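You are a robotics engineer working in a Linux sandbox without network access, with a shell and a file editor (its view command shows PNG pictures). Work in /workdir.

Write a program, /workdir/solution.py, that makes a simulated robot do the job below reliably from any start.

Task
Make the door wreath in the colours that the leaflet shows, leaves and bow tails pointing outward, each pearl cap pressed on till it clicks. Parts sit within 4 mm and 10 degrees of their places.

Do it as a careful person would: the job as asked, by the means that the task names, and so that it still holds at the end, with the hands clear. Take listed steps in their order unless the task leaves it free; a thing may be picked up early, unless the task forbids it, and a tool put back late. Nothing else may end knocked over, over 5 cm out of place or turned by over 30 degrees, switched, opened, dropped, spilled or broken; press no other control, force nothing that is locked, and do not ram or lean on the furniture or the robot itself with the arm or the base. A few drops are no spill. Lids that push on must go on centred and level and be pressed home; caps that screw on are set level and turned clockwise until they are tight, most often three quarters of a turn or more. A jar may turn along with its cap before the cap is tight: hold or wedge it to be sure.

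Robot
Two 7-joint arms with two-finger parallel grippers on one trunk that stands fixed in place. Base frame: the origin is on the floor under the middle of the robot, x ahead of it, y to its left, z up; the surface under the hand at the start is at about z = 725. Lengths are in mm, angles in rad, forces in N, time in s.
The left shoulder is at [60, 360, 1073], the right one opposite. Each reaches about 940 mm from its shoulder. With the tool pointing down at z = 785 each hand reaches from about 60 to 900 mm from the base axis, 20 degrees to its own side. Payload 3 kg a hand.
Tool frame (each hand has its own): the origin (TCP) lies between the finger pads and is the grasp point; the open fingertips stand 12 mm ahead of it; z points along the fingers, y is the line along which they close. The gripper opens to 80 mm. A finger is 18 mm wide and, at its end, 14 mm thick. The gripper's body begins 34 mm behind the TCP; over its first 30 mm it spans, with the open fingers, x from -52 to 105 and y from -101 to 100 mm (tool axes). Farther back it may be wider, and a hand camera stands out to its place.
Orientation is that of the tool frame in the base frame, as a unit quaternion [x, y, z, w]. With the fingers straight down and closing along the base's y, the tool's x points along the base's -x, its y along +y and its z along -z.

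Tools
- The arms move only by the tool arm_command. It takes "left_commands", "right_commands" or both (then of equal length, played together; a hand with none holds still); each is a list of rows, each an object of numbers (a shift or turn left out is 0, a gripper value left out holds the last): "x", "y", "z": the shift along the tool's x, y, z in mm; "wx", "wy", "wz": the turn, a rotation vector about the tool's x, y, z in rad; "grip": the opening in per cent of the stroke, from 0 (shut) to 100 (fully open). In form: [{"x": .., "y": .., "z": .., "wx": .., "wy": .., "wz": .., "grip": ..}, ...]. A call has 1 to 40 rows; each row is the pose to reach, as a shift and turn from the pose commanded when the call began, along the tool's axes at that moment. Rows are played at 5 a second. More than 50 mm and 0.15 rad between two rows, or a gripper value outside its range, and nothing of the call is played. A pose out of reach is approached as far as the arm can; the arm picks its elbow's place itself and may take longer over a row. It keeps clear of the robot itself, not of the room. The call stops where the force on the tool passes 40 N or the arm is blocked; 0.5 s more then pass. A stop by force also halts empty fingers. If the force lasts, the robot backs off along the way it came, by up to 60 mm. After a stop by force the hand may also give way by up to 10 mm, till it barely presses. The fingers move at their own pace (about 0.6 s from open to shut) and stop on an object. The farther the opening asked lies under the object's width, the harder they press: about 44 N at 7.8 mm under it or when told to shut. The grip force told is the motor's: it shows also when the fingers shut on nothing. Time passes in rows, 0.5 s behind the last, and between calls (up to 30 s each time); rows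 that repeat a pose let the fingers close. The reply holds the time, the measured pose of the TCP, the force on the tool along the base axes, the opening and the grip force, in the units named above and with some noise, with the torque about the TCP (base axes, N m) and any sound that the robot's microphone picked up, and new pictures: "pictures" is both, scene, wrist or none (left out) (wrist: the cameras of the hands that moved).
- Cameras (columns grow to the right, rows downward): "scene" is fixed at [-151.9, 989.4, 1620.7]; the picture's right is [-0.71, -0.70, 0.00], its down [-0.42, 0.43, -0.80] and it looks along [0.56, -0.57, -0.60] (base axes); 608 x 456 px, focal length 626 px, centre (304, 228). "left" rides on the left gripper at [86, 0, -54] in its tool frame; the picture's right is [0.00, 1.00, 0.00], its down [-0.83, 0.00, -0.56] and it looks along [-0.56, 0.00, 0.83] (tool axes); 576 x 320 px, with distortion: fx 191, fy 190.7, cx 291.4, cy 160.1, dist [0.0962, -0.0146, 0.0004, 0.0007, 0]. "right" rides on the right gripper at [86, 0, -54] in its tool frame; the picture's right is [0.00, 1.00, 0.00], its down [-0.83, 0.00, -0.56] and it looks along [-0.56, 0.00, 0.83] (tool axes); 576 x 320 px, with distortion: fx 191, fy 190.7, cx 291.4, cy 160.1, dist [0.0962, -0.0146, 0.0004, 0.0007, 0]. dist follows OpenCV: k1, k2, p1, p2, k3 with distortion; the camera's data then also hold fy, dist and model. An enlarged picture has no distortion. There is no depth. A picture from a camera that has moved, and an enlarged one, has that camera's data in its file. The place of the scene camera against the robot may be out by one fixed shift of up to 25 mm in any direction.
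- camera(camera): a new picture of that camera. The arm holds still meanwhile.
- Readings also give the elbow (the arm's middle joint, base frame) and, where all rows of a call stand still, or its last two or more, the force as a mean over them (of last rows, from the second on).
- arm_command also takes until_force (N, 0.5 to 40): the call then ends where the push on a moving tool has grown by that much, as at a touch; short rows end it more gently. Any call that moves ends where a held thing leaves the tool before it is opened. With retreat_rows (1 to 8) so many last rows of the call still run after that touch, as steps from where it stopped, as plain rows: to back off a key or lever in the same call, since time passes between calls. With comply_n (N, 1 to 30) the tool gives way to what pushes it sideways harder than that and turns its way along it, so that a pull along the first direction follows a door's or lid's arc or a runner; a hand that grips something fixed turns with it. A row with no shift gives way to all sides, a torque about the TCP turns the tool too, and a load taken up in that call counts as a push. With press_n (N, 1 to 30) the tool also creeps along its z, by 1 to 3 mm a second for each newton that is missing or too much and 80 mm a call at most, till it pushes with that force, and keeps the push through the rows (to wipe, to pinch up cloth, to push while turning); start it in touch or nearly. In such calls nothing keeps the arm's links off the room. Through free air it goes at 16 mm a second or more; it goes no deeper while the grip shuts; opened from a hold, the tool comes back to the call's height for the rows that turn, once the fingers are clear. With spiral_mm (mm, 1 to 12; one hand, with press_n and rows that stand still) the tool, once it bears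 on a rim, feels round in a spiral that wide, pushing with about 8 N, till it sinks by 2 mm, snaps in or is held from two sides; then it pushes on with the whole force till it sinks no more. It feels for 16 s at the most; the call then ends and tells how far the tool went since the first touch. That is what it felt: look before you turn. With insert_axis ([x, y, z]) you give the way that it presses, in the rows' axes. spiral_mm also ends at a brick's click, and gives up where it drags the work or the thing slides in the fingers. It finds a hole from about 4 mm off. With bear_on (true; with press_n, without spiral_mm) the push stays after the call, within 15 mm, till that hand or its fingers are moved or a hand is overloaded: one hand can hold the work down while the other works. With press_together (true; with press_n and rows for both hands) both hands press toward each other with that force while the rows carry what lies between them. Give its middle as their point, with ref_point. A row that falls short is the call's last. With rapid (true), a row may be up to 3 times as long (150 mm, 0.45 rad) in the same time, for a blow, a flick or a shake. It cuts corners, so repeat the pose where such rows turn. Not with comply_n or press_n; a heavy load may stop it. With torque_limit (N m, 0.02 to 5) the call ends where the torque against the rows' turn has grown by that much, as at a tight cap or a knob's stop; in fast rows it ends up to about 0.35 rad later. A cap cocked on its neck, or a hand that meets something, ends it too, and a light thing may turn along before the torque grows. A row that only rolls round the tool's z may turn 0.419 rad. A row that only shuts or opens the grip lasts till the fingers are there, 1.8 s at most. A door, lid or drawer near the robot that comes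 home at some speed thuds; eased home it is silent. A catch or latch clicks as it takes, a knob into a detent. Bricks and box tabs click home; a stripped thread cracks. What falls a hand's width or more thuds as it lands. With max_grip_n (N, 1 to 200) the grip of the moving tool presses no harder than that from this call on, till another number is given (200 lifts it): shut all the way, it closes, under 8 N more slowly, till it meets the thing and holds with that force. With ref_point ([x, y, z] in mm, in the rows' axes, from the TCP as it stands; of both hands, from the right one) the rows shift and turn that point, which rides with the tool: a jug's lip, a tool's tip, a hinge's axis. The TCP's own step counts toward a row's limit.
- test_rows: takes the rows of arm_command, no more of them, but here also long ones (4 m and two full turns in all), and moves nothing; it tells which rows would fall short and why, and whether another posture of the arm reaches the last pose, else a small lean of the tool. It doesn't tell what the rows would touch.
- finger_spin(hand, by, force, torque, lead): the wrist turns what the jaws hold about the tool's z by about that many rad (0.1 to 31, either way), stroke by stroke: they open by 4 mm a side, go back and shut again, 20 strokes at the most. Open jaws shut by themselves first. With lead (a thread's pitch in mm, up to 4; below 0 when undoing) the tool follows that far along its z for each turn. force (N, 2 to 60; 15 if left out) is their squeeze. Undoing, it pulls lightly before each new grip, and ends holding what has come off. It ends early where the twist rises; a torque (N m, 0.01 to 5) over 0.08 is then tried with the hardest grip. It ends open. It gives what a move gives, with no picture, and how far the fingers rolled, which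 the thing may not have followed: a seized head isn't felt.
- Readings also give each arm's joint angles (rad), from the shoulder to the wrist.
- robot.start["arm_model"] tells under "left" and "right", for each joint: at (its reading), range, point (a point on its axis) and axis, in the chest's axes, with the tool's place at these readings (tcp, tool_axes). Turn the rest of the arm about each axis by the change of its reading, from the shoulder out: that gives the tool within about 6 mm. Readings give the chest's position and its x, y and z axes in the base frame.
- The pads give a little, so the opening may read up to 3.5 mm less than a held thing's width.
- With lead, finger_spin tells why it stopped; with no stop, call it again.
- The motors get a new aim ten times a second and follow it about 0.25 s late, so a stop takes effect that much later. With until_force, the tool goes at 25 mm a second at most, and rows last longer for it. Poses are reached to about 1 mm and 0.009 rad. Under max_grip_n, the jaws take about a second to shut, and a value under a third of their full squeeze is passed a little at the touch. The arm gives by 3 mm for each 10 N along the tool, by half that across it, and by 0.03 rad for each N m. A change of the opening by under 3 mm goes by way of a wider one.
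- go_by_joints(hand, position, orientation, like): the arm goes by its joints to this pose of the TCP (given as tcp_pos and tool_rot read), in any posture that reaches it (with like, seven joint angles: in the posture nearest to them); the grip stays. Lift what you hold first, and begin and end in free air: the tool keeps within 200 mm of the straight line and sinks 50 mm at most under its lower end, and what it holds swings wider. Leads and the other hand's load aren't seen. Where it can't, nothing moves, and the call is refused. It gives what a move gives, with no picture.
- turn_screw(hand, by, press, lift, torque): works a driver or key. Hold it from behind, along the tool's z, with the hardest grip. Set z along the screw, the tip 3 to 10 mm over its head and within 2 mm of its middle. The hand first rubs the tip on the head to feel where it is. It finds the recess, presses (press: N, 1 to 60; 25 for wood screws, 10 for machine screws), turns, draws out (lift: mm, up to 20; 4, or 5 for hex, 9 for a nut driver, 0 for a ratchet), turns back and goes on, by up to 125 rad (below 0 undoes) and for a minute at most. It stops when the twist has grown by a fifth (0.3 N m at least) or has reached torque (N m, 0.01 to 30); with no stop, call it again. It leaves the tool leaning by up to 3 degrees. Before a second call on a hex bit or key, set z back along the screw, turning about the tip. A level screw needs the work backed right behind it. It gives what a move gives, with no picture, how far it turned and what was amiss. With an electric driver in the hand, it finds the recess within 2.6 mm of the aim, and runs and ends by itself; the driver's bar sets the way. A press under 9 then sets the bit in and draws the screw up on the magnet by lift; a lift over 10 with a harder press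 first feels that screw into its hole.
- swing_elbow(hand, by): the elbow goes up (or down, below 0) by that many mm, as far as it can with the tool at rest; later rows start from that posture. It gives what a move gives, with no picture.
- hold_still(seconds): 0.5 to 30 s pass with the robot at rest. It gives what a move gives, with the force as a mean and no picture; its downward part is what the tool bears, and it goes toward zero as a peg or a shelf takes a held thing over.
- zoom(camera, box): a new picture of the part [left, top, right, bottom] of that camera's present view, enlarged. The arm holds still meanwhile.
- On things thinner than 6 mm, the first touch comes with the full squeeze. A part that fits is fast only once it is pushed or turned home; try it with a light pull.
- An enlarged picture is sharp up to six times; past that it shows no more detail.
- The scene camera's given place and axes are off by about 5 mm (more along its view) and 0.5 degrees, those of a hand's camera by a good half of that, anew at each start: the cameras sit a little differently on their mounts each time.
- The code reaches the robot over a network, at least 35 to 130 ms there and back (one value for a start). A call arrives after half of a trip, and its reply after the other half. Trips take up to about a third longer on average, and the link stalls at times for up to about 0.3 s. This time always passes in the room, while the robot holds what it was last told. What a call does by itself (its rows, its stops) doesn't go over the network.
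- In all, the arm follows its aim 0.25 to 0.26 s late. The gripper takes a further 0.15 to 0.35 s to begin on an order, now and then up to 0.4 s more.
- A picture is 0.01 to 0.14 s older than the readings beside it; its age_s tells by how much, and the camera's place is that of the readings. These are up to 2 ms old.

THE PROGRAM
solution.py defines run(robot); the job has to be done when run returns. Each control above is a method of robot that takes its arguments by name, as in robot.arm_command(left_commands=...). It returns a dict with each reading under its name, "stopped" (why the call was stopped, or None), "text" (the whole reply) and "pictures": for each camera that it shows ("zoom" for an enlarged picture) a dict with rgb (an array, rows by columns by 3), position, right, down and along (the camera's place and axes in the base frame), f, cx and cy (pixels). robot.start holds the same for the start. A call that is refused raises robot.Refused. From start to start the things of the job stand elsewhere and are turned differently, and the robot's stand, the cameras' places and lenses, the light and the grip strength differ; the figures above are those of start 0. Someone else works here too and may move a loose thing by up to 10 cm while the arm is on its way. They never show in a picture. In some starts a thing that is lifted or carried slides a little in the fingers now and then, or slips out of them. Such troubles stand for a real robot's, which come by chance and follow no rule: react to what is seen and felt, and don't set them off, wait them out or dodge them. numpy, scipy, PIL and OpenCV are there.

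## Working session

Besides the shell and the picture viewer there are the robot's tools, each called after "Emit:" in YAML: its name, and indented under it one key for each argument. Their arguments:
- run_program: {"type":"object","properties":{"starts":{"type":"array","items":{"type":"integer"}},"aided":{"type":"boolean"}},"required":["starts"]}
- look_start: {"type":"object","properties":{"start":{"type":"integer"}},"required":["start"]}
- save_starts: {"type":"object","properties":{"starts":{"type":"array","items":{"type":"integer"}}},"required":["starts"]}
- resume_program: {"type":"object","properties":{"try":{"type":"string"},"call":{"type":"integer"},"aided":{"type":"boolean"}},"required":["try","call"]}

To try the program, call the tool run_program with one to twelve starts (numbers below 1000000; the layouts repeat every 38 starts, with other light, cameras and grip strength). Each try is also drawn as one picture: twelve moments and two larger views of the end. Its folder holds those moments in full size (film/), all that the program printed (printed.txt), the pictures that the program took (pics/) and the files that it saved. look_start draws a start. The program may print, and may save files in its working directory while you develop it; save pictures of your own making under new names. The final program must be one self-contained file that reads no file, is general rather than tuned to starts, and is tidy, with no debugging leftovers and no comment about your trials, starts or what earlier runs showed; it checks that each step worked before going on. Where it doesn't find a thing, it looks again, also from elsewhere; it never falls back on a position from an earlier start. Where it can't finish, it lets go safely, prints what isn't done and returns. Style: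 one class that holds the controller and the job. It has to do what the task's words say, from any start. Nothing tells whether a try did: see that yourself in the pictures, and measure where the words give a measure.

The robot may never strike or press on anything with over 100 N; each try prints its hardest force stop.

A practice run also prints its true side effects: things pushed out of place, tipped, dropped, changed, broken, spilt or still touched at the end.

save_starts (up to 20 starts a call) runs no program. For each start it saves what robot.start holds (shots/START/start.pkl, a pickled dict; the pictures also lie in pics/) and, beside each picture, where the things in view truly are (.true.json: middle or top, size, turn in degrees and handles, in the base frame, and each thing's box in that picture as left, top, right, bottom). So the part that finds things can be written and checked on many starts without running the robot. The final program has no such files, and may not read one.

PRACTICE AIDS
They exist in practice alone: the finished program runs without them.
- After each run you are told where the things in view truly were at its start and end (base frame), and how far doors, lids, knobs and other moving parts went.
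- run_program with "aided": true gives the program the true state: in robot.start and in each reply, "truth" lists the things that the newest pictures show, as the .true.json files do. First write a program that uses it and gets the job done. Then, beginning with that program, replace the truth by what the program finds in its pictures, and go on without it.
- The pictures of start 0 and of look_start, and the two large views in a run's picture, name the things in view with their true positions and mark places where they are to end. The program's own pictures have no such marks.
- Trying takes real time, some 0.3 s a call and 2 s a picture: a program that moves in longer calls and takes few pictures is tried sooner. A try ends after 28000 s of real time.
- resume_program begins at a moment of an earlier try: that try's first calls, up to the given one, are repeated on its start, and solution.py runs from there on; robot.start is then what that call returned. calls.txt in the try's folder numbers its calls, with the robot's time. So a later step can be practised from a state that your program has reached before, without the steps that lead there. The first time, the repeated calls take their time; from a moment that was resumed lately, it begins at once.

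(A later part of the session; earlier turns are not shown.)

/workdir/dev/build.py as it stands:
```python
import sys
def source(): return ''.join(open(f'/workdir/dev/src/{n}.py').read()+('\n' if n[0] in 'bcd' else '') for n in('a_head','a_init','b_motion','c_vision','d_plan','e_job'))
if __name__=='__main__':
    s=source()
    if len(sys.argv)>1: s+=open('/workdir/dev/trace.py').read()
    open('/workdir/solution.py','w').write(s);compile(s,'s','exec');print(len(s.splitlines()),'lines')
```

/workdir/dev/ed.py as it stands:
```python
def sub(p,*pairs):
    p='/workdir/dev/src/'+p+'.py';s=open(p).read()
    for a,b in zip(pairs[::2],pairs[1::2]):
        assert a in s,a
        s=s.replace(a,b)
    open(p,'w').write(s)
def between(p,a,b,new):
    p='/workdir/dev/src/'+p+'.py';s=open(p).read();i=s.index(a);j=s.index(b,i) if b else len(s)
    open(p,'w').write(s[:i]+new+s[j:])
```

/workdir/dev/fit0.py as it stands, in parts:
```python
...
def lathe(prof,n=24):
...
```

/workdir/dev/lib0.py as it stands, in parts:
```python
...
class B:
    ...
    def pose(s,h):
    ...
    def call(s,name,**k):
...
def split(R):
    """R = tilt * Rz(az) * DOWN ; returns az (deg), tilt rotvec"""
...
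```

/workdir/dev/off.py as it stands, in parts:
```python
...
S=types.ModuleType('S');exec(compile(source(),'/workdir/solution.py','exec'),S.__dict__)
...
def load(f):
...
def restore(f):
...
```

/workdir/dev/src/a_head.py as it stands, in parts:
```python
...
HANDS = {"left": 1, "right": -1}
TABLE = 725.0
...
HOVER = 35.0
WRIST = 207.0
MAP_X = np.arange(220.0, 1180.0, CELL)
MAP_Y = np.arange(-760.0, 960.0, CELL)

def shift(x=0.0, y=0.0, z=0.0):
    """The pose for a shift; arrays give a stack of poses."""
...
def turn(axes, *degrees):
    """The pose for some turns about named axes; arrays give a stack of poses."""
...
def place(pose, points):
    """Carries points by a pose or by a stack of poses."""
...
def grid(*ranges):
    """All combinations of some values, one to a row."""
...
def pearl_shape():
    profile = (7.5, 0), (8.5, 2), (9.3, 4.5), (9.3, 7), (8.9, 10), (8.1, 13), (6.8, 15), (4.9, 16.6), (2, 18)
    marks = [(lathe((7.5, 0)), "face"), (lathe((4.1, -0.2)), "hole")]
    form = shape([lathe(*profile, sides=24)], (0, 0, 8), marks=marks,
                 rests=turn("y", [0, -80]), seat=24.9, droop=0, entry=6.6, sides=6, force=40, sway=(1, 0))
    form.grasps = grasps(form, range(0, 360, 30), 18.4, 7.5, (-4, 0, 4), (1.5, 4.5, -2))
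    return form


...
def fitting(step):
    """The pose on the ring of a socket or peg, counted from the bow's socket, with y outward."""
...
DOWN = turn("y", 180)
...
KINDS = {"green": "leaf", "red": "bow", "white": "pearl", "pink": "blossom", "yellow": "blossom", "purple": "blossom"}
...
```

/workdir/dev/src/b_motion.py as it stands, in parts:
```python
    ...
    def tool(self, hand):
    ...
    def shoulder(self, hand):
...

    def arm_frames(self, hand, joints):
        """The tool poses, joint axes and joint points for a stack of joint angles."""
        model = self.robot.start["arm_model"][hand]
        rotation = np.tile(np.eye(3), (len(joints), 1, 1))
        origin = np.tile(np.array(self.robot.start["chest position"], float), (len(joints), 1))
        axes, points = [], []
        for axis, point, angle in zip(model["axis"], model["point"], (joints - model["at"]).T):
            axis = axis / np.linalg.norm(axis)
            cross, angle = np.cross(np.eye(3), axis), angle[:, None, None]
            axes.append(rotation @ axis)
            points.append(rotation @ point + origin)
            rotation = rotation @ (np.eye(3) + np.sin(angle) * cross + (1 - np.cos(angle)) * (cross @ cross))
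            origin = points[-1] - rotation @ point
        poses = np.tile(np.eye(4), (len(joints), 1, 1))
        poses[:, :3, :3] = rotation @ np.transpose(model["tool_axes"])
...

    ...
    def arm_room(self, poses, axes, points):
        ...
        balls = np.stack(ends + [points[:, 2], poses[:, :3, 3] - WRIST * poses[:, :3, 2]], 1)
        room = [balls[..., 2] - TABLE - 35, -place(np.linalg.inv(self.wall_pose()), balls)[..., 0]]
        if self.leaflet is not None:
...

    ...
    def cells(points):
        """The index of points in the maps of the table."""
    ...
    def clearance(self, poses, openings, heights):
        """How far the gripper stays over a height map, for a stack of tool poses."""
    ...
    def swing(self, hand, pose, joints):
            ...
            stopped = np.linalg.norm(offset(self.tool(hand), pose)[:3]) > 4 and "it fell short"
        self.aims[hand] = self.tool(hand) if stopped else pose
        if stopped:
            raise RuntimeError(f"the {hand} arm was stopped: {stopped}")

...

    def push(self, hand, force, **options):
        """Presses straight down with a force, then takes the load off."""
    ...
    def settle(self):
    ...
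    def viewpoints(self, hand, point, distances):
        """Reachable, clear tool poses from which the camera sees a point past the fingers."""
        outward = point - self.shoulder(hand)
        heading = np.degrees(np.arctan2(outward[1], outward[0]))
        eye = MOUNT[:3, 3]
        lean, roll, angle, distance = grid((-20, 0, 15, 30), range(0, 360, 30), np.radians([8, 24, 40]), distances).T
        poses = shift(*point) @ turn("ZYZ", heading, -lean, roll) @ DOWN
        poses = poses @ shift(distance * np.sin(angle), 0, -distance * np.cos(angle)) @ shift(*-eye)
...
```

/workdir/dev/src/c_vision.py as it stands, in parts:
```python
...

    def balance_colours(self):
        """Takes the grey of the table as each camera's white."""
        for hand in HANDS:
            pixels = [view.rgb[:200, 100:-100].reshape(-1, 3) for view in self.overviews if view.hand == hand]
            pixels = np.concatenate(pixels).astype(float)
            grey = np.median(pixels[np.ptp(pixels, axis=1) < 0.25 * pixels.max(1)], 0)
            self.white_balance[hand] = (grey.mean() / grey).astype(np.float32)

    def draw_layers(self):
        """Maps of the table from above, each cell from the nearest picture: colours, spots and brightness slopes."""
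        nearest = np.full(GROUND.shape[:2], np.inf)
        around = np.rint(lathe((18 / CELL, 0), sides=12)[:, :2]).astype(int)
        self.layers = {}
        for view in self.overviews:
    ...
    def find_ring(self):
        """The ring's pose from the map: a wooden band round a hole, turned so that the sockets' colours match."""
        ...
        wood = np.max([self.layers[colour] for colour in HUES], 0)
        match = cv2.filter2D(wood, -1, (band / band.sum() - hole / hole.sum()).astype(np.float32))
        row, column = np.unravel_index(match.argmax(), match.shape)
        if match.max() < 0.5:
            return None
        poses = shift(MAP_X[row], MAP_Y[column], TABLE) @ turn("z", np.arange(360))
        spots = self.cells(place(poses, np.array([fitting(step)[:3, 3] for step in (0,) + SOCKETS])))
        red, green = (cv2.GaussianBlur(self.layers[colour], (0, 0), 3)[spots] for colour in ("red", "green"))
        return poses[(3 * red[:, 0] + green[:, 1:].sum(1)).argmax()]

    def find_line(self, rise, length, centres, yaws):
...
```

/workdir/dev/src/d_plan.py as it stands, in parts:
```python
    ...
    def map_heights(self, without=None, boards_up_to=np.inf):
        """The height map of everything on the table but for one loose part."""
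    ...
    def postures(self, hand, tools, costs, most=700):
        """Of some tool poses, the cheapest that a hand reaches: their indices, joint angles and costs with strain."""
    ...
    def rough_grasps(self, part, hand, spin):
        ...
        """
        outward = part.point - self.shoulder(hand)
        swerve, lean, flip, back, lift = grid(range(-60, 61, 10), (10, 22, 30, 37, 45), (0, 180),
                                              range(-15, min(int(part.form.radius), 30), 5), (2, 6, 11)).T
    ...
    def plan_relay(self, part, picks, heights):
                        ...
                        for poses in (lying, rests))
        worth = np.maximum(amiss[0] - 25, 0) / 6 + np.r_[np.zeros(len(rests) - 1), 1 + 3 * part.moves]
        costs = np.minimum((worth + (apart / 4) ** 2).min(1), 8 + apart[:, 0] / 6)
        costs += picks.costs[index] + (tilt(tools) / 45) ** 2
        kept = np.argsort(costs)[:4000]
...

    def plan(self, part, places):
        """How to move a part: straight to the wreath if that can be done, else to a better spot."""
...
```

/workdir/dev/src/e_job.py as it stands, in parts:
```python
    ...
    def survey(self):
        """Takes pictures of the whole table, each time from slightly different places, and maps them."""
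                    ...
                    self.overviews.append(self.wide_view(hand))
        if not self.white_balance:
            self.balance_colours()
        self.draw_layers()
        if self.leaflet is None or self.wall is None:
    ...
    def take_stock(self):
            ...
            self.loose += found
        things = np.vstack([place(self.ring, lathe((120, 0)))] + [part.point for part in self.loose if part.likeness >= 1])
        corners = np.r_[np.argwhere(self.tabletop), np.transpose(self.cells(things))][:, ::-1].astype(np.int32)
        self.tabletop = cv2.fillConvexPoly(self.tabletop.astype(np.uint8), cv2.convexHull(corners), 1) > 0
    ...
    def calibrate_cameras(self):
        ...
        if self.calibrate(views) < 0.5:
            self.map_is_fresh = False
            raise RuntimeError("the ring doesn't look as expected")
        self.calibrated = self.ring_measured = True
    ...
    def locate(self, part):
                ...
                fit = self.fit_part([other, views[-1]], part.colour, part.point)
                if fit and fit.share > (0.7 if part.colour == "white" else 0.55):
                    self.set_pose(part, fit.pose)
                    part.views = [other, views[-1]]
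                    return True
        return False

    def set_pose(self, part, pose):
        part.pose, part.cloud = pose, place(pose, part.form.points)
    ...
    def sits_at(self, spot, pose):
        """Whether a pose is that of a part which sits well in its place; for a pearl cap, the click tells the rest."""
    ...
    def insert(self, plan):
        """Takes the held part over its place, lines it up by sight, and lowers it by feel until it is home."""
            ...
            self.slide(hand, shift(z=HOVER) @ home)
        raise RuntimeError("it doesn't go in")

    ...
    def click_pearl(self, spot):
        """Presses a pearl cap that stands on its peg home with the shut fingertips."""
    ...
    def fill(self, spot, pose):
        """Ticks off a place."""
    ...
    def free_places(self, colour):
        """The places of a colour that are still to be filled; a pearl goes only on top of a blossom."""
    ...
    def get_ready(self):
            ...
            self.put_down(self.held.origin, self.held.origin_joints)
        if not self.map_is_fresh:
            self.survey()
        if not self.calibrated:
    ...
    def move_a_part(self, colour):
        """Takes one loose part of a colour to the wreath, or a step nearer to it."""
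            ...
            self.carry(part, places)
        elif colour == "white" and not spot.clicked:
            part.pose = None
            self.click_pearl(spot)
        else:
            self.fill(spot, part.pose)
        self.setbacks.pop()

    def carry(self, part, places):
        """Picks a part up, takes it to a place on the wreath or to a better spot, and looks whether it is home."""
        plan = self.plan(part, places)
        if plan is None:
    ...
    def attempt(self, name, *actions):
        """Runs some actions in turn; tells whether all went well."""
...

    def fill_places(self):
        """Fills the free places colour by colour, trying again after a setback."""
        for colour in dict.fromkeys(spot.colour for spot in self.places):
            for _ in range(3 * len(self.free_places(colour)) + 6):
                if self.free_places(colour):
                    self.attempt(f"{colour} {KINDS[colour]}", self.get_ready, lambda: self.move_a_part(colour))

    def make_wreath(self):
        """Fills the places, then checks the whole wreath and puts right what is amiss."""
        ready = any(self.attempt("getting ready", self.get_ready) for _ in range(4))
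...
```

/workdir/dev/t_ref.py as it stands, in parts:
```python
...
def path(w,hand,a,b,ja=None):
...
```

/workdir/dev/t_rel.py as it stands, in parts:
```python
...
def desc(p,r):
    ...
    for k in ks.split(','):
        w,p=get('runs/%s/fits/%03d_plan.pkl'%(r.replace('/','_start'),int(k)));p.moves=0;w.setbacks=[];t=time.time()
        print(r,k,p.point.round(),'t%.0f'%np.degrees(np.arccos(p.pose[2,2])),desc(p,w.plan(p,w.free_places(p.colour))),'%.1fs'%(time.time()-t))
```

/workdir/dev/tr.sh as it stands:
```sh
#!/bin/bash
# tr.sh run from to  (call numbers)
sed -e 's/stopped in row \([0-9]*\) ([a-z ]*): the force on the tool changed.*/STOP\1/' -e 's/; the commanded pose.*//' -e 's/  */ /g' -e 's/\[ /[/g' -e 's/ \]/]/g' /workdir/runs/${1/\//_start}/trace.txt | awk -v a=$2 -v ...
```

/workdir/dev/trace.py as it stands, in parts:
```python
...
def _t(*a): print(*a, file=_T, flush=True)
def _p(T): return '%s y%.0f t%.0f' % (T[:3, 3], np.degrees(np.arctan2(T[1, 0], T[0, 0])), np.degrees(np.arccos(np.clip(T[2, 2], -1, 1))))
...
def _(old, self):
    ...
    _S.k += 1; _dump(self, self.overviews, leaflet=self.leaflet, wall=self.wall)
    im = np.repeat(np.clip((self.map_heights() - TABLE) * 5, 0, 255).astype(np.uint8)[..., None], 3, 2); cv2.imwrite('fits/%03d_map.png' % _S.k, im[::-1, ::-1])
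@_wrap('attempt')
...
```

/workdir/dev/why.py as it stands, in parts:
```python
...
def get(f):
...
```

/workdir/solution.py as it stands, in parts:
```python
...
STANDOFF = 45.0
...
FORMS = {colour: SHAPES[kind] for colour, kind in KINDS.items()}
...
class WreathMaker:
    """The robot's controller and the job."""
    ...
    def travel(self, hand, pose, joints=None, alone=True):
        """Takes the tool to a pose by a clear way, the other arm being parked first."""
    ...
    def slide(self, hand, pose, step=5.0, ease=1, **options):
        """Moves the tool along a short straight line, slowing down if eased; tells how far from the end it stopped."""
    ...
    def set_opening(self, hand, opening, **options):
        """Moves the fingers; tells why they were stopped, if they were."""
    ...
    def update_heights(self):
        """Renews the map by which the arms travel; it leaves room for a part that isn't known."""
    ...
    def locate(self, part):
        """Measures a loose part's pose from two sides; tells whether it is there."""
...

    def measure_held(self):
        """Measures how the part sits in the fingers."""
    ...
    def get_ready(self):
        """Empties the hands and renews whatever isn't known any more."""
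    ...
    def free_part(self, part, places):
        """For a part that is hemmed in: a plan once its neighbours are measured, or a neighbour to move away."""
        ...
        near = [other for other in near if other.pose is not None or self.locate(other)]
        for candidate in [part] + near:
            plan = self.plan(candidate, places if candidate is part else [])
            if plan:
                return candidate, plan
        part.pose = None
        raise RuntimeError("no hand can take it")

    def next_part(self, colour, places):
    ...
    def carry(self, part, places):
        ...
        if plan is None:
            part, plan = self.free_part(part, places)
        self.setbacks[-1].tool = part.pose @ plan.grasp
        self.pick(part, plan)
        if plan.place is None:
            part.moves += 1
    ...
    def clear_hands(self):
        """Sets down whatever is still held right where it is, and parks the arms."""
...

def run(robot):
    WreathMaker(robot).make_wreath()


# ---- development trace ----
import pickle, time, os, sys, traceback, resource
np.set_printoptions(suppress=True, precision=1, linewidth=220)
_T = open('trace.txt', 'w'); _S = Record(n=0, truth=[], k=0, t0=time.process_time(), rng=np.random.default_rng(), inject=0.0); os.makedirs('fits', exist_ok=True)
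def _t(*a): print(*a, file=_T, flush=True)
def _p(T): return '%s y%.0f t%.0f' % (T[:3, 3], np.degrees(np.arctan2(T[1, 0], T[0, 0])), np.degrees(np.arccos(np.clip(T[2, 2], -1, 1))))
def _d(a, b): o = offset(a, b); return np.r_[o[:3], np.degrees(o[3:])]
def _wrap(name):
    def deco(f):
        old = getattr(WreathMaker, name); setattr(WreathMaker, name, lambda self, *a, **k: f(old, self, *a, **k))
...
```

View /workdir/dev/m1.png

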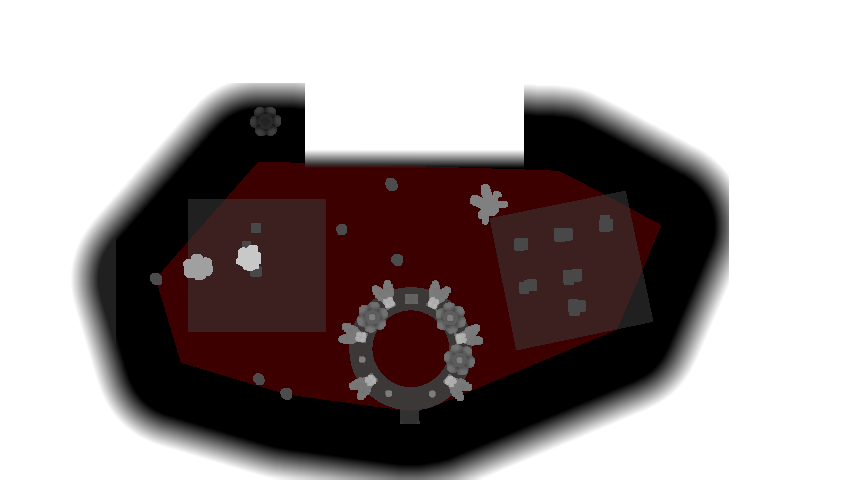

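```bash
cd /workdir; rm -rf dev/src_017b; python - <<'E'
import sys;sys.path.insert(0,'dev')
from ed import *
between('c_vision','    def balance_colours','    def draw_layers','''    def balance_colours(self):
        """Takes the commonest tint in the overviews, the grey of the table, as each camera's white."""
        for hand in HANDS:
            pixels = [view.rgb[:200:2, 100:-100:2].reshape(-1, 3) for view in self.overviews if view.hand == hand]
            tints = np.log(np.concatenate(pixels) + 1.0)
            tints -= tints.mean(1, keepdims=True)
            grey = np.median(tints, 0)
            for radius in (0.16, 0.1, 0.06):
                apart = np.linalg.norm(tints - grey, axis=1)
                grey = np.median(tints[apart <= apart.min() + radius], 0)
            self.white_balance[hand] = np.exp(-grey).astype(np.float32)

''')
sub('c_vision','''        match = cv2.filter2D(wood, -1, (band / band.sum() - hole / hole.sum()).astype(np.float32))
        row, column = np.unravel_index(match.argmax(), match.shape)
        if match.max() < 0.5:
            return None
''','''        kernel = (band / band.sum() - hole / hole.sum()).astype(np.float32)
        match = cv2.filter2D(wood, -1, kernel, borderType=cv2.BORDER_CONSTANT)
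        row, column = np.unravel_index(match.argmax(), match.shape)
''','''        return poses[(3 * red[:, 0] + green[:, 1:].sum(1)).argmax()]
''','''        colours = 3 * red[:, 0] + green[:, 1:].sum(1)
        return poses[colours.argmax()] if match.max() > 0.5 and colours.max() > 1.5 else None
''')
sub('b_motion','balls[..., 2] - TABLE - 35','balls[..., 2] - TABLE - 22')
sub('d_plan','''        worth = np.maximum(amiss[0] - 25, 0) / 6 + np.r_[np.zeros(len(rests) - 1), 1 + 3 * part.moves]
''','''        worth = np.maximum(amiss[0] - 25, 0) / 6
        worth += (worth > worth[-1] - 3) * 3 * part.moves + (np.arange(len(rests)) == len(rests) - 1)
''')
sub('e_job','''        if not self.white_balance:
            self.balance_colours()
''','''        self.balance_colours()
''','''        things = np.vstack([place(self.ring, lathe((120, 0)))] + [part.point for part in self.loose if part.likeness >= 1])
        corners''','''        sure = [part.point for part in self.loose if part.likeness >= 1]
        self.widen_tabletop(np.vstack([place(self.ring, lathe((120, 0))), *sure]))

    def widen_tabletop(self, things):
        """Takes the ground between the things of the job as free table; the hands keep higher the farther they stray."""
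        corners''','''            self.map_is_fresh = False
            raise RuntimeError("the ring doesn't look as expected")''','''            raise RuntimeError("the ring doesn't look as expected")''',
'''        if not self.map_is_fresh:
            self.survey()''','''        if not (self.map_is_fresh and self.calibrated):
            self.survey()''',
'''                if fit and fit.share > (0.7 if part.colour == "white" else 0.55):
                    self.set_pose(part, fit.pose)
''','''                if fit and fit.share > (0.7 if part.colour == "white" else 0.55):
                    if any(spot.filled and spot.colour == part.colour and self.sits_at(spot, fit.pose)
                           for spot in self.places):
                        return False
                    self.set_pose(part, fit.pose)
                    self.widen_tabletop(part.point[None])
''','''        raise RuntimeError("it doesn't go in")''','''        spot.pose = spot.seat
        raise RuntimeError("it doesn't go in")''',
'''        elif colour == "white" and not spot.clicked:
            part.pose = None
            self.click_pearl(spot)
        else:
            self.fill(spot, part.pose)
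''','''        else:
            self.fill(spot, part.pose)
            if colour == "white" and not spot.clicked:
                spot.filled = False
                self.click_pearl(spot)
''')
between('e_job','    def fill_places','    def make_wreath','''    def fill_places(self):
        """Fills the free places colour by colour, and moves on when many attempts in a row have filled none."""
        for colour in dict.fromkeys(spot.colour for spot in self.places):
            patience = PATIENCE
            while patience and (places := self.free_places(colour)):
                self.attempt(f"{colour} {KINDS[colour]}", self.get_ready, lambda: self.move_a_part(colour))
                patience = PATIENCE if any(spot.filled for spot in places) else patience - 1

''')
sub('a_head','WRIST = 207.0\n','WRIST = 207.0\nPATIENCE = 12\n')
E
cat > dev/t_wb.py <<'E'
import sys;sys.path.insert(0,'/workdir/dev')
from off import *
for d in sorted(glob.glob('runs/017_*')+glob.glob('runs/015_start2*')):
  for f in sorted(glob.glob(d+'/fits/*_map.png'))[::5][:2]:
    w,D=restore(f.replace('_map.png','.pkl'));w.overviews=D['views'];old=dict(D['wb']);w.white_balance={};w.balance_colours();w.draw_layers()
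    sys.settrace(None);r=w.find_ring()
    poses=r[None];spots=w.cells(S.place(poses,np.array([S.fitting(s)[:3,3] for s in(0,)+S.SOCKETS])))
    red,green=(cv2.GaussianBlur(w.layers[c],(0,0),3)[spots] for c in('red','green'))
    print(f[5:-8].replace('/fits',''),*[np.abs(w.white_balance[h]-old[h]).max().round(2) for h in S.HANDS],(r-D['ring'])[:2,3],'col %.1f'%(3*red[:,0]+green[:,1:].sum(1))[0],flush=True)
E
python dev/t_wb.py
```

```text
015_start2/002 0.0 0.01 [0. 0.] col 4.2
015_start21/002 0.0 0.0 [0. 0.] col 3.7
015_start24/002 0.01 0.01 [0. 0.] col 5.2
015_start26/002 0.0 0.01 [ 0. -2.] col 4.6
015_start28/002 0.0 0.01 [0. 0.] col 4.5
015_start29/002 0.0 0.01 [0. 0.] col 4.4
017_start113/002 0.0 0.01 [0. 0.] col 3.7
017_start36/002 0.0 0.02 [0. 0.] col 4.5
017_start38/002 0.01 0.0 [0. 0.] col 4.7
017_start45/002 0.27 0.0 [  10. -820.] col 4.2
017_start50/002 0.0 0.01 [0. 0.] col 4.0
017_start59/002 0.0 0.01 [0. 0.] col 3.6
017_start59/133 0.0 0.01 [ 0.29 -2.07] col 5.8
017_start80/002 0.0 0.0 [0. 0.] col 4.5
017_start84/002 0.01 0.01 [0. 0.] col 4.2
017_start86/002 0.01 0.01 [0. 0.] col 4.3
017_start89/002 0.0 0.01 [0. 0.] col 4.4
017_start96/002 0.0 0.0 [0. 0.] col 4.6
017_start96/159 0.0 0.0 [2.34 1.38] col 6.4
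017_start98/002 0.01 0.01 [0. 0.] col 4.0
```

```bash
cd /workdir; ls runs/017_start96/fits/*_plan.pkl runs/015_start21/fits/*_plan.pkl runs/017_start84/fits/*_plan.pkl | sed 's#.*start##;s#/fits/#:#;s#_plan.pkl##' | tr '\n' ' '; cat > dev/t_far.py <<'E'
import sys;sys.path.insert(0,'dev')
from t_rel import *
for a in sys.argv[1:]:
    r,ks=a.split(':')
    for k in ks.split(','):
        w,p=get('runs/%s/fits/%03d_plan.pkl'%(r.replace('/','_start'),int(k)));w.setbacks=[];t=time.time();w.widen_tabletop(p.point[None])
        print(r,k,p.point.round(),'moves',p.moves,'r%.0f'%min(np.linalg.norm((p.point-w.shoulder(h))[:2]) for h in S.HANDS),'t%.0f'%np.degrees(np.arccos(p.pose[2,2])),desc(p,w.plan(p,w.free_places(p.colour))),'%.1fs'%(time.time()-t),flush=True)
E
echo; python dev/t_far.py 017/113:73,78 017/84:89,92,95,98,104
```

```text
21:012 21:033 21:043 21:057 21:061 21:062 21:063 21:064 21:065 21:066 21:067 21:068 21:069 21:070 21:163 21:164 21:165 21:166 21:167 21:168 21:169 21:170 21:171 84:019 84:089 84:092 84:095 84:098 84:101 84:104 84:107 96:005 96:008 96:018 96:028 96:052 96:101 96:102 96:103 96:104 96:105 96:106 96:107 96:108 96:109 96:110 96:132 96:135 96:138 96:142 96:164 96:167 96:170 96:173 96:176 96:179 96:182 96:185 96:219 96:220 96:221 96:222 96:223 96:224 96:225 96:226 96:227 
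017/113 73 [936. 428. 733.] moves 0 r879 t1 left R c8.3 w51 tilt 45/45 up(0,-0) z1.00 grasp [ 0.6 13.6 20.5] closing [-0.99  0.14 -0.02] 0.9s
017/113 78 [956. 423. 733.] moves 0 r899 t1 NONE 2.7s
017/84 89 [667. 246. 734.] moves 0 r618 t93 left R c12.2 w18 tilt 3/10 up(80,-0) z0.17 grasp [10.5 -0.  11.5] closing [-0. -1.  0.] 1.1s
017/84 92 [628.  92. 735.] moves 1 r628 t94 right R c14.7 w18 tilt 4/10 up(80,0) z0.17 grasp [10.5  0.   7.5] closing [0. 1. 0.] 1.4s
017/84 95 [624.  94. 734.] moves 2 r624 t78 right R c15.8 w18 tilt 13/47 up(18,0) z0.95 grasp [ 9.5  0.  11.9] closing [0. 1. 0.] 1.4s
017/84 98 [626.  94. 735.] moves 3 r625 t78 right R c15.7 w18 tilt 23/32 up(23,0) z0.92 grasp [ 8.6 -0.  13.5] closing [-0. -1. -0.] 1.3s
017/84 104 [627.  92. 734.] moves 5 r627 t93 left R c18.7 w18 tilt 23/32 up(38,-0) z0.79 grasp [ 9.9 -0.  11.1] closing [-0. -1.  0.] 1.1s
```

```bash
cd /workdir; python - <<'E'
import sys;sys.path.insert(0,'dev')
from ed import *
sub('a_head','rests=turn("y", [0, -80])','rests=turn("y", [0, -10, -20, -80])','PATIENCE = 12\n','DRAG = 60.0\nPATIENCE = 12\n')
between('b_motion','    def push(','        self.aims[hand] = self.tool(hand)\n        self.settle()','''    def push(self, hand, force, way=(0, 0, 0), **options):
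        """Presses straight down with a force while going some way over the table, then takes the load off."""
        axes = self.tool(hand)[:3, :3]
        rows = [dict(zip("xyz", (way @ axes * share).tolist())) for share in np.linspace(0.1, 1, 10)]
        self.call("arm_command", **{hand + "_commands": rows}, press_n=force, insert_axis=(-axes[2]).tolist(), **options)
''')
sub('d_plan','''    def plan(self, part, places):''','''    def plan_drag(self, part, hand):
        """The best way for a hand to rest its shut fingertips on a part and draw it toward the arm, or None."""
        heights, bearing = self.map_heights(part), self.bearing(hand, part.point)
        swerve, lean, flip, back, veer = grid(range(-90, 91, 10), (10, 22, 30, 37, 45), (0, 180),
                                              range(0, int(0.75 * part.form.radius), 3), (-40, -20, 0, 20, 40)).T
        ways = place(turn("z", bearing + veer), np.array([[-1.0, 0, 0]]))[:, 0]
        edges = part.point + back[:, None] * ways
        tools = shift(*edges.T) @ turn("ZY", bearing + swerve, -lean) @ DOWN @ shift(-9, 0, -12) @ turn("z", flip)
        on_part = cKDTree(part.cloud[:, :2]).query(edges[:, :2])[0] < 2
        tools = shift(z=heights[self.cells(edges)] + 3 - edges[:, 2]) @ tools
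        room, bumps = np.inf, 0
        for way in np.multiply.outer(np.linspace(0, DRAG, 5), ways):
            room = np.minimum(room, self.clearance(shift(*way.T) @ tools, 0, heights))
            bumps += (heights[self.cells(part.cloud[::40] + way[:, None])] > part.cloud[::40, 2] + 2).mean(1)
        kept = np.flatnonzero(on_part & (room > 0))
        costs = back / 4 + (lean / 45) ** 2 + (veer / 40) ** 2 + 20 * bumps
        index, joints, costs = self.postures(hand, tools[kept], costs[kept])
        if not len(index):
            return None
        best = kept[index[costs.argmin()]]
        return Record(hand=hand, tool=tools[best], joints=joints[costs.argmin()], way=DRAG * ways[best], cost=costs.min())

    def plan(self, part, places):''',
'''        outward = part.point - self.shoulder(hand)
        swerve, lean, flip, back, lift''','''        swerve, lean, flip, back, lift''',
'''        heading = np.degrees(np.arctan2(outward[1], outward[0]))
        tools = shift(*part.point[:2], part.cloud[:, 2].min()) @ turn("z", heading + swerve) @ shift(-back, 0, lift)
''','''        heading = self.bearing(hand, part.point) + swerve
        tools = shift(*part.point[:2], part.cloud[:, 2].min()) @ turn("z", heading) @ shift(-back, 0, lift)
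''')
sub('b_motion','''        outward = point - self.shoulder(hand)
        heading = np.degrees(np.arctan2(outward[1], outward[0]))
        eye''','''        eye''','turn("ZYZ", heading, -lean, roll)','turn("ZYZ", self.bearing(hand, point), -lean, roll)',
'''    def arm_frames(''','''    def bearing(self, hand, point):
        """The direction, seen from above, in which a point lies from a shoulder."""
        outward = point - self.shoulder(hand)
        return np.degrees(np.arctan2(outward[1], outward[0]))

    def arm_frames(''')
E
cat >> dev/t_far.py <<'E'
        for h in S.HANDS:
            t=time.time();d=w.plan_drag(p,h)
            if d: print('    drag',h,'c%.1f'%d.cost,'tcp',d.tool[:3,3].round(),'z',d.tool[:3,2],'x',d.tool[:3,0],'way',d.way.round(),'%.1fs'%(time.time()-t))
E
python dev/t_far.py 017/113:73,78 017/96:101 015/21:61 017/84:89,92,95 017/86:99 017/96:132,142
```

```text
017/113 73 [936. 428. 733.] moves 0 r879 t1 left R c8.3 w51 tilt 45/45 up(0,-0) z1.00 grasp [ 0.6 13.6 20.5] closing [-0.99  0.14 -0.02] 0.9s
    drag left c5.1 tcp [922. 428. 743.] z [ 0.58 -0.41 -0.71] x [ 0.58 -0.41  0.71] way [-60.  -5.   0.] 0.4s
017/113 78 [956. 423. 733.] moves 0 r899 t1 NONE 2.1s
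017/96 101 [928. 198. 734.] moves 0 r883 t1 NONE 2.0s
    drag left c6.4 tcp [909. 203. 743.] z [ 0.45 -0.55 -0.71] x [ 0.45 -0.55  0.71] way [-59.  11.   0.] 0.3s
015/21 61 [962. 504. 733.] moves 0 r913 t2 NONE 2.3s
017/84 89 [667. 246. 734.] moves 0 r618 t93 left R c8.5 w18 tilt 18/50 up(25,0) z0.91 grasp [13.5  0.  11.1] closing [0. 1. 0.] 1.1s
017/84 92 [628.  92. 735.] moves 1 r628 t94 left R c13.4 w18 tilt 29/35 up(30,-0) z0.87 grasp [14.4 -0.   9.8] closing [-0. -1.  0.] 1.4s
    drag left c0.3 tcp [630.  85. 741.] z [ 0.04 -0.17 -0.98] x [-0.25  0.95 -0.17] way [-60.   6.   0.] 0.1s
    drag right c0.7 tcp [628.  99. 741.] z [ 0.    0.17 -0.98] x [0.03 0.98 0.17] way [-57. -19.   0.] 0.1s
017/84 95 [624.  94. 734.] moves 2 r624 t78 right R c4.5 w18 tilt 13/45 up(20,0) z0.94 grasp [ 9.5  0.  11.9] closing [0. 1. 0.] 1.2s
    drag right c1.1 tcp [620. 100. 741.] z [-0.11  0.14 -0.98] x [-0.62  0.77  0.17] way [-12. -59.   0.] 0.1s
017/86 99 [696. 285. 735.] moves 0 r641 t129 left R c12.6 w18 tilt 19/30 up(80,-0) z0.17 grasp [ 9.9 -0.   3.9] closing [-0. -1.  0.] 1.5s
    drag left c0.1 tcp [701. 281. 741.] z [ 0.14 -0.1  -0.98] x [-0.79  0.59 -0.17] way [-60.   7.   0.] 0.2s
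017/96 132 [789. 450. 734.] moves 0 r735 t79 left R c4.8 w18 tilt 14/45 up(20,0) z0.94 grasp [ 7.8  0.  15.6] closing [0. 1. 0.] 1.1s
017/96 142 [492. 153. 734.] moves 0 r479 t130 right R c12.9 w18 tilt 20/30 up(80,0) z0.17 grasp [9.9 0.  3.9] closing [0. 1. 0.] 2.6s
    drag left c0.0 tcp [498. 150. 741.] z [ 0.16 -0.08 -0.98] x [-0.89  0.43 -0.17] way [-54.  26.   0.] 0.3s
    drag right c0.1 tcp [498. 156. 741.] z [ 0.15  0.09 -0.98] x [-0.85 -0.49 -0.17] way [-39. -46.   0.] 0.3s
```

Emit:
save_starts:
  starts: [96,113]

```text
shots/96: start.pkl, pics/000_scene.true.json, pics/000_right.true.json, pics/000_left.true.json
shots/113: start.pkl, pics/000_scene.true.json, pics/000_right.true.json, pics/000_left.true.json
```

```bash
cd /workdir; python - <<'E'
import sys;sys.path.insert(0,'dev')
from ed import *
sub('d_plan','range(0, int(0.75 * part.form.radius), 3)','np.arange(0, part.form.radius - 4, 3)')
sub('e_job','''        for candidate in [part] + near:
            plan = self.plan(candidate, places if candidate is part else [])
            if plan:
                return candidate, plan
        part.pose = None
        raise RuntimeError("no hand can take it")
''','''        for candidate in [part] + near if near else []:
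            plan = self.plan(candidate, places if candidate is part else [])
            if plan:
                return candidate, plan
        return part, None
''','''            part, plan = self.free_part(part, places)
''','''            part, plan = self.free_part(part, places)
        if plan is None:
            return self.drag(part)
''','''    def measure_held(self):''','''    def drag(self, part):
        """Draws a part that no hand can grip toward an arm, with the shut fingertips resting on it."""
        plans = [plan for hand in HANDS if (plan := self.plan_drag(part, hand))]
        pose, part.pose = part.pose, None
        if not plans:
            raise RuntimeError("no hand can take it")
        plan = min(plans, key=lambda plan: plan.cost)
        self.checked = False
        self.set_opening(plan.hand, 0)
        self.travel(plan.hand, shift(z=STANDOFF) @ plan.tool, plan.joints)
        self.slide(plan.hand, plan.tool, ease=2, until_force=3)
        self.push(plan.hand, 4, plan.way)
        self.slide(plan.hand, shift(z=STANDOFF) @ self.aims[plan.hand], step=4)
        self.set_pose(part, shift(*plan.way) @ pose)
        part.pose = None

    def measure_held(self):''')
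E
cat > dev/resume.py <<'E'
"""python dev/resume.py 017/96 101 [extra code]: dev build that starts from the saved state of an earlier try"""
import sys,os;sys.path.insert(0,'/workdir/dev')
from build import source
r=sys.argv[1].replace('/','_start');k=int(sys.argv[2]);n=r.split('start')[1]
s=source()+open('/workdir/dev/trace.py').read()+'''
def run(robot):
    base = pickle.load(open('/workdir/shots/%s/start.pkl', 'rb'))
    robot.start = {**base, **{k: v for k, v in robot.start.items() if k != 'pictures'}}
    self = WreathMaker(robot); d = pickle.load(open('/workdir/runs/%s/fits/%03d.pkl', 'rb')); vars(self).update(pickle.load(open('/workdir/runs/%s/fits/%03d_plan.pkl', 'rb')))
    self.white_balance, self.mount_errors = d['wb'], d['me']; self.setbacks = []; self.map_is_fresh = self.calibrated = self.ring_measured = True
    for p in self.loose: p.form = FORMS[p.colour]; p.pose = None
    me = [p for p in self.loose if p.me][0]; self.update_heights()
    %s
    for _ in range(4):
        if self.free_places(me.colour): self.attempt(me.colour + ' part', self.get_ready, lambda: self.move_a_part(me.colour))
    self.clear_hands()
'''%(n,r,k,r,k,sys.argv[3] if len(sys.argv)>3 else 'pass')
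open('/workdir/solution.py','w').write(s);compile(s,'s','exec')
E
python dev/resume.py 017/96 101; grep -n "^-- " runs/017_start96/trace.txt | grep purple | head -4; sed -n '549,557p' runs/017_start96/calls.txt; ls runs/017_start96/fits/101*
```

```text
290:-- #477 purple blossom False clock 848 cpu 65 rss 330
310:-- #549 purple blossom True clock 945 cpu 73 rss 330
315:-- #557 purple blossom False clock 960 cpu 84 rss 330
320:-- #565 purple blossom False clock 985 cpu 95 rss 330
549 945.3 s zoom
550 949.0 s go_by_joints
551 950.4 s go_by_joints
552 951.5 s hold_still
553 951.5 s zoom
554 957.5 s go_by_joints
555 959.1 s go_by_joints
556 960.1 s hold_still
557 960.2 s zoom
runs/017_start96/fits/101.pkl
runs/017_start96/fits/101_locate.jpg
runs/017_start96/fits/101_plan.pkl
```

Emit:
resume_program:
  try: "017_start96"
  call: 549

```text
start 96: the program ran to its end; ended at 995 s after 30 calls; force stops 0; side effects: none; picture: runs/022_start96/film.png
truly, at the start (base frame, mm): wreath ring middle [658.0, 31.0, 741.0], turned -90.0 degrees; pink blossom middle [373.0, 254.0, 733.0], turned -135.0 degrees; leaf sprig middle [602.0, -489.0, 733.0], turned -168.0 degrees; yellow blossom middle [664.0, 490.0, 738.0], turned 108.0 degrees; leaf sprig middle [599.0, -280.0, 747.0], turned -50.0 degrees; purple blossom middle [889.0, 260.0, 733.0], turned 9.0 degrees; leaf sprig middle [767.0, -466.0, 733.0], turned -138.0 degrees; purple blossom middle [519.0, 287.0, 741.0], turned -4.0 degrees; leaf sprig middle [881.0, -300.0, 733.0], turned 1.0 degrees; yellow blossom middle [695.0, 304.0, 741.0], turned -104.0 degrees; leaf sprig middle [786.0, -158.0, 740.0], turned 105.0 degrees; pink blossom middle [696.0, 214.0, 741.0], turned 60.0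 degrees; leaf sprig middle [515.0, -275.0, 737.0], turned -17.0 degrees; ribbon bow middle [579.0, -371.0, 748.0], turned 61.0 degrees; pearl cap middle [762.0, 291.0, 742.0], turned 32.0 degrees; pearl cap middle [849.0, 517.0, 734.0], turned 103.0 degrees
truly, at the end (base frame, mm): wreath ring middle [660.0, 31.0, 741.0], turned -90.0 degrees; pink blossom middle [585.0, -47.0, 747.0], turned 172.0 degrees; leaf sprig middle [621.0, -85.0, 752.0], turned 167.0 degrees; yellow blossom middle [669.0, -66.0, 747.0], turned -16.0 degrees; leaf sprig middle [620.0, -276.0, 756.0], turned -105.0 degrees; purple blossom middle [737.0, -12.0, 747.0], turned -25.0 degrees; leaf sprig middle [721.0, -61.0, 752.0], turned -141.0 degrees; purple blossom middle [731.0, 90.0, 756.0], turned -33.0 degrees; leaf sprig middle [540.0, 82.0, 752.0], turned 65.0 degrees; yellow blossom middle [656.0, 367.0, 741.0], turned -101.0 degrees; leaf sprig middle [480.0, 202.0, 733.0], turned -37.0 degrees; pink blossom middle [584.0, 109.0, 747.0], turned 69.0 degrees; leaf sprig middle [619.0, 146.0, 752.0], turned 13.0 degrees; ribbon bow middle [579.0, -371.0, 748.0], turned 61.0 degrees; pearl cap middle [762.0, 291.0, 742.0], turned 32.0 degrees; pearl cap middle [849.0, 517.0, 734.0], turned 103.0 degrees
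```

```bash
cd /workdir; cat runs/022_start96/printed.txt; dev/tr.sh 022/96 0 100 200 | head -40
```

```text
 fit 1 locate purple [928.1 197.8 733.8] q0.80 [889.1 259.7 725.4] y-140 t2 low 725.1 
PLAN #8 purple left to 6 cost 1.9 w 52 tilt 19/20 grasp [-0. -2.1 19.6] y-90 t160 target [737. -12. 738.8] y-175 t0
 #9 pick/set_opening l [852.7 209.8 859.6] F [0.2 0.6 -0.1] w 64.0 
 fit 2 pick q0.78 [0.2 0.2 -0.2 1.8 -0.7 -0.2] 
 fit 3 pick q0.92 [0.1 -0.3 0.2 0.3 -0.6 -0.3] 
 #13 pick/slide l [887.3 261.7 744.9] F [-0.3 0.8 -0.3] w 64.0 
 #14 <genexpr>/set_opening l [887.4 261.7 744.9] F [0. 0.6 1.1] w 50.1 
 #15 lift/slide l [886.5 261.8 790.] F [0.3 0. -0.4] w 50.1 
 #16 travel/swing l [799.1 284. 859.9] F [-0.1 -0.8 0.1] w 50.1 
 #17 travel/swing l [736.7 -10.8 792.9] F [0.3 0.9 -1.1] w 50.1 
 fit 4 measure_held q0.98 [-1.4 -0. -0. -0.5 1. -0.3] 
 fit 5 follow_ring q0.82 [-0.3 0. 0. 0. 0. -0.2] 
 #22 insert/slide l [737. -8.7 780.1] F [-0.4 -0.2 0.9] w 50.1 
 #23 insert/slide l [736.6 -9.4 758.4] F [0.4 0. 0.] w 50.1 STOP20
 #24 let_go/set_opening l [736.9 -9.2 758.4] F [-0.1 -0.1 0.1] w 59.8 
 #25 withdraw/slide l [736.4 6.6 800.3] F [-0.1 -0.7 0.] w 59.8 
 fit 6 follow_ring q0.77 [-0.1 0.3 0. 0. 0. 0.1] 
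 fit 7 check_place q0.95 [0.2 1. 0.7 -0.7 -0.2 -0.1] 
-- #27 purple part True clock 989 cpu 2 rss 168
```

```bash
cd /workdir; grep "locate purple" runs/017_start96/trace.txt | head -4 | sed 's/  */ /g' | cut -c1-120; python - <<'E'
import sys;sys.path.insert(0,'dev')
from build import source
s=source()
a="        kept = np.flatnonzero(on_part & (room > 0))\n";assert a in s
s=s.replace(a,"        kept = np.flatnonzero(on_part & (room > 0) & (lean >= _S.lean) & (back >= _S.back) & (np.abs(swerve) >= _S.swerve))\n")
s+=open('dev/trace.py').read()+'''
def run(robot):
    self = WreathMaker(robot); self.get_ready()
    far = lambda p: -min(np.linalg.norm((p.point - self.shoulder(h))[:2]) for h in HANDS)
    def some(kind): return sorted([p for p in self.loose if KINDS[p.colour] == kind and self.boards[self.cells(p.point)] < 726], key=far)
    tests = [(p, 45, b, sw) for p, b, sw in zip(some('blossom')[:3] * 2, (12, 15, 18, 21, 6, 18), (0, 40, 0, 0, 0, 40))]
    tests += [(p, 45, b, 0) for p, b in zip(some('leaf')[:2], (3, 15))] + [(p, l, 0, 0) for p, l in zip(some('pearl')[:2], (45, 22))] + [(p, 45, 12, 0) for p in some('bow')]
    for p, _S.lean, _S.back, _S.swerve in tests:
        def act():
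            if not self.locate(p): raise RuntimeError('lost')
            a = p.pose; pa = p.point; self.drag(p); want = p.point - pa
            if not self.locate(p): raise RuntimeError('lost after')
            _t('DRAG', p.colour, _S.lean, _S.back, _S.swerve, 'from', _p(a), 'want', want, 'got', p.point - pa, _p(p.pose))
        self.attempt('drag', act)
    self.clear_hands()
'''
open('solution.py','w').write(s);compile(s,'s','exec')
E
```

```text
 fit 90 locate purple [519.5 285.9 737. ] q0.98 [519. 287.2 733.8] y-34 t0 low 733.8 truth-fit [-0.2 -0.3 -0.2] y-4.0 t0
 fit 94 locate purple [629.2 247.1 737. ] q0.94 [625.3 247.5 737. ] y59 t18 low 732.7 truth-fit [ 0.6 -0.3 -0. ] y-33.0 
 fit 101 locate purple [889.9 260. 737. ] q0.87 [928.3 197.8 725.8] y-26 t1 low 725.6 truth-fit [-0.4 0. -0.2] y4.0 t0
 fit 102 locate purple [928.1 197.8 733.8] q0.84 [928.5 197.7 725.6] y154 t2 low 725.3 truth-fit [-0.2 0.2 -0. ] y4.0 t0
```

Emit:
run_program:
  starts: [96,21]

```text
start 96: the program ran to its end; ended at 418 s after 247 calls; force stops 0; side effects: none; picture: runs/023_start96/film.png
truly, at the start (base frame, mm): wreath ring middle [658.0, 31.0, 741.0], turned -90.0 degrees; pink blossom middle [373.0, 254.0, 733.0], turned -135.0 degrees; leaf sprig middle [602.0, -489.0, 733.0], turned -168.0 degrees; yellow blossom middle [664.0, 490.0, 738.0], turned 108.0 degrees; leaf sprig middle [599.0, -280.0, 747.0], turned -50.0 degrees; purple blossom middle [889.0, 260.0, 733.0], turned 9.0 degrees; leaf sprig middle [767.0, -466.0, 733.0], turned -138.0 degrees; purple blossom middle [519.0, 287.0, 741.0], turned -4.0 degrees; leaf sprig middle [881.0, -300.0, 733.0], turned 1.0 degrees; yellow blossom middle [695.0, 304.0, 741.0], turned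 -104.0 degrees; leaf sprig middle [786.0, -158.0, 740.0], turned 105.0 degrees; pink blossom middle [696.0, 214.0, 741.0], turned 60.0 degrees; leaf sprig middle [515.0, -275.0, 737.0], turned -17.0 degrees; ribbon bow middle [579.0, -371.0, 748.0], turned 61.0 degrees; pearl cap middle [762.0, 291.0, 742.0], turned 32.0 degrees; pearl cap middle [849.0, 517.0, 734.0], turned 103.0 degrees
truly, at the end (base frame, mm): wreath ring middle [658.0, 31.0, 741.0], turned -90.0 degrees; pink blossom middle [295.0, 191.0, 733.0], turned -148.0 degrees; leaf sprig middle [602.0, -489.0, 733.0], turned -168.0 degrees; yellow blossom middle [658.0, 491.0, 738.0], turned 96.0 degrees; leaf sprig middle [599.0, -280.0, 747.0], turned -50.0 degrees; purple blossom middle [889.0, 260.0, 733.0], turned 9.0 degrees; leaf sprig middle [767.0, -466.0, 733.0], turned -138.0 degrees; purple blossom middle [517.0, 286.0, 741.0], turned -3.0 degrees; leaf sprig middle [858.0, -310.0, 740.0], turned -79.0 degrees; yellow blossom middle [693.0, 304.0, 741.0], turned -104.0 degrees; leaf sprig middle [786.0, -158.0, 740.0], turned 105.0 degrees; pink blossom middle [695.0, 214.0, 741.0], turned 60.0 degrees; leaf sprig middle [515.0, -275.0, 737.0], turned -17.0 degrees; ribbon bow middle [579.0, -371.0, 748.0], turned 61.0 degrees; pearl cap middle [760.0, 292.0, 742.0], turned 32.0 degrees; pearl cap middle [811.0, 510.0, 734.0], turned 103.0 degrees
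drag: no hand can take it
drag: no hand can take it
drag: no hand can take it
drag: no hand can take it

start 21: the program ran to its end; ended at 498 s after 282 calls; force stops 0; side effects: none; picture: runs/023_start21/film.png
truly, at the start (base frame, mm): wreath ring middle [566.0, 138.0, 741.0], turned -80.0 degrees; pink blossom middle [925.0, 478.0, 733.0], turned 71.0 degrees; leaf sprig middle [809.0, 52.0, 733.0], turned 15.0 degrees; yellow blossom middle [482.0, 419.0, 733.0], turned -134.0 degrees; leaf sprig middle [806.0, -122.0, 741.0], turned -17.0 degrees; purple blossom middle [774.0, 406.0, 741.0], turned -126.0 degrees; leaf sprig middle [922.0, -243.0, 733.0], turned -79.0 degrees; purple blossom middle [661.0, 514.0, 741.0], turned 57.0 degrees; leaf sprig middle [861.0, -350.0, 733.0], turned -176.0 degrees; yellow blossom middle [484.0, 589.0, 733.0], turned -1.0 degrees; leaf sprig middle [685.0, -83.0, 746.0], turned 177.0 degrees; pink blossom middle [648.0, 386.0, 741.0], turned -61.0 degrees; leaf sprig middle [592.0, -291.0, 741.0], turned -10.0 degrees; ribbon bow middle [406.0, -91.0, 740.0], turned 35.0 degrees; pearl cap middle [652.0, 659.0, 734.0], turned -42.0 degrees; pearl cap middle [606.0, 323.0, 742.0], turned 27.0 degrees
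truly, at the end (base frame, mm): wreath ring middle [566.0, 138.0, 741.0], turned -80.0 degrees; pink blossom middle [925.0, 478.0, 733.0], turned 71.0 degrees; leaf sprig middle [809.0, 52.0, 733.0], turned 15.0 degrees; yellow blossom middle [476.0, 416.0, 733.0], turned -114.0 degrees; leaf sprig middle [806.0, -122.0, 741.0], turned -17.0 degrees; purple blossom middle [774.0, 406.0, 741.0], turned -126.0 degrees; leaf sprig middle [922.0, -243.0, 733.0], turned -79.0 degrees; purple blossom middle [661.0, 514.0, 741.0], turned 57.0 degrees; leaf sprig middle [861.0, -350.0, 733.0], turned -176.0 degrees; yellow blossom middle [474.0, 584.0, 733.0], turned -2.0 degrees; leaf sprig middle [685.0, -83.0, 746.0], turned 177.0 degrees; pink blossom middle [648.0, 386.0, 741.0], turned -61.0 degrees; leaf sprig middle [592.0, -291.0, 741.0], turned -10.0 degrees; ribbon bow middle [395.0, -75.0, 750.0], turned 36.0 degrees; pearl cap middle [652.0, 659.0, 734.0], turned -42.0 degrees; pearl cap middle [606.0, 323.0, 742.0], turned 27.0 degrees
drag: no hand can take it
drag: no hand can take it
drag: no hand can take it
drag: lost after
```

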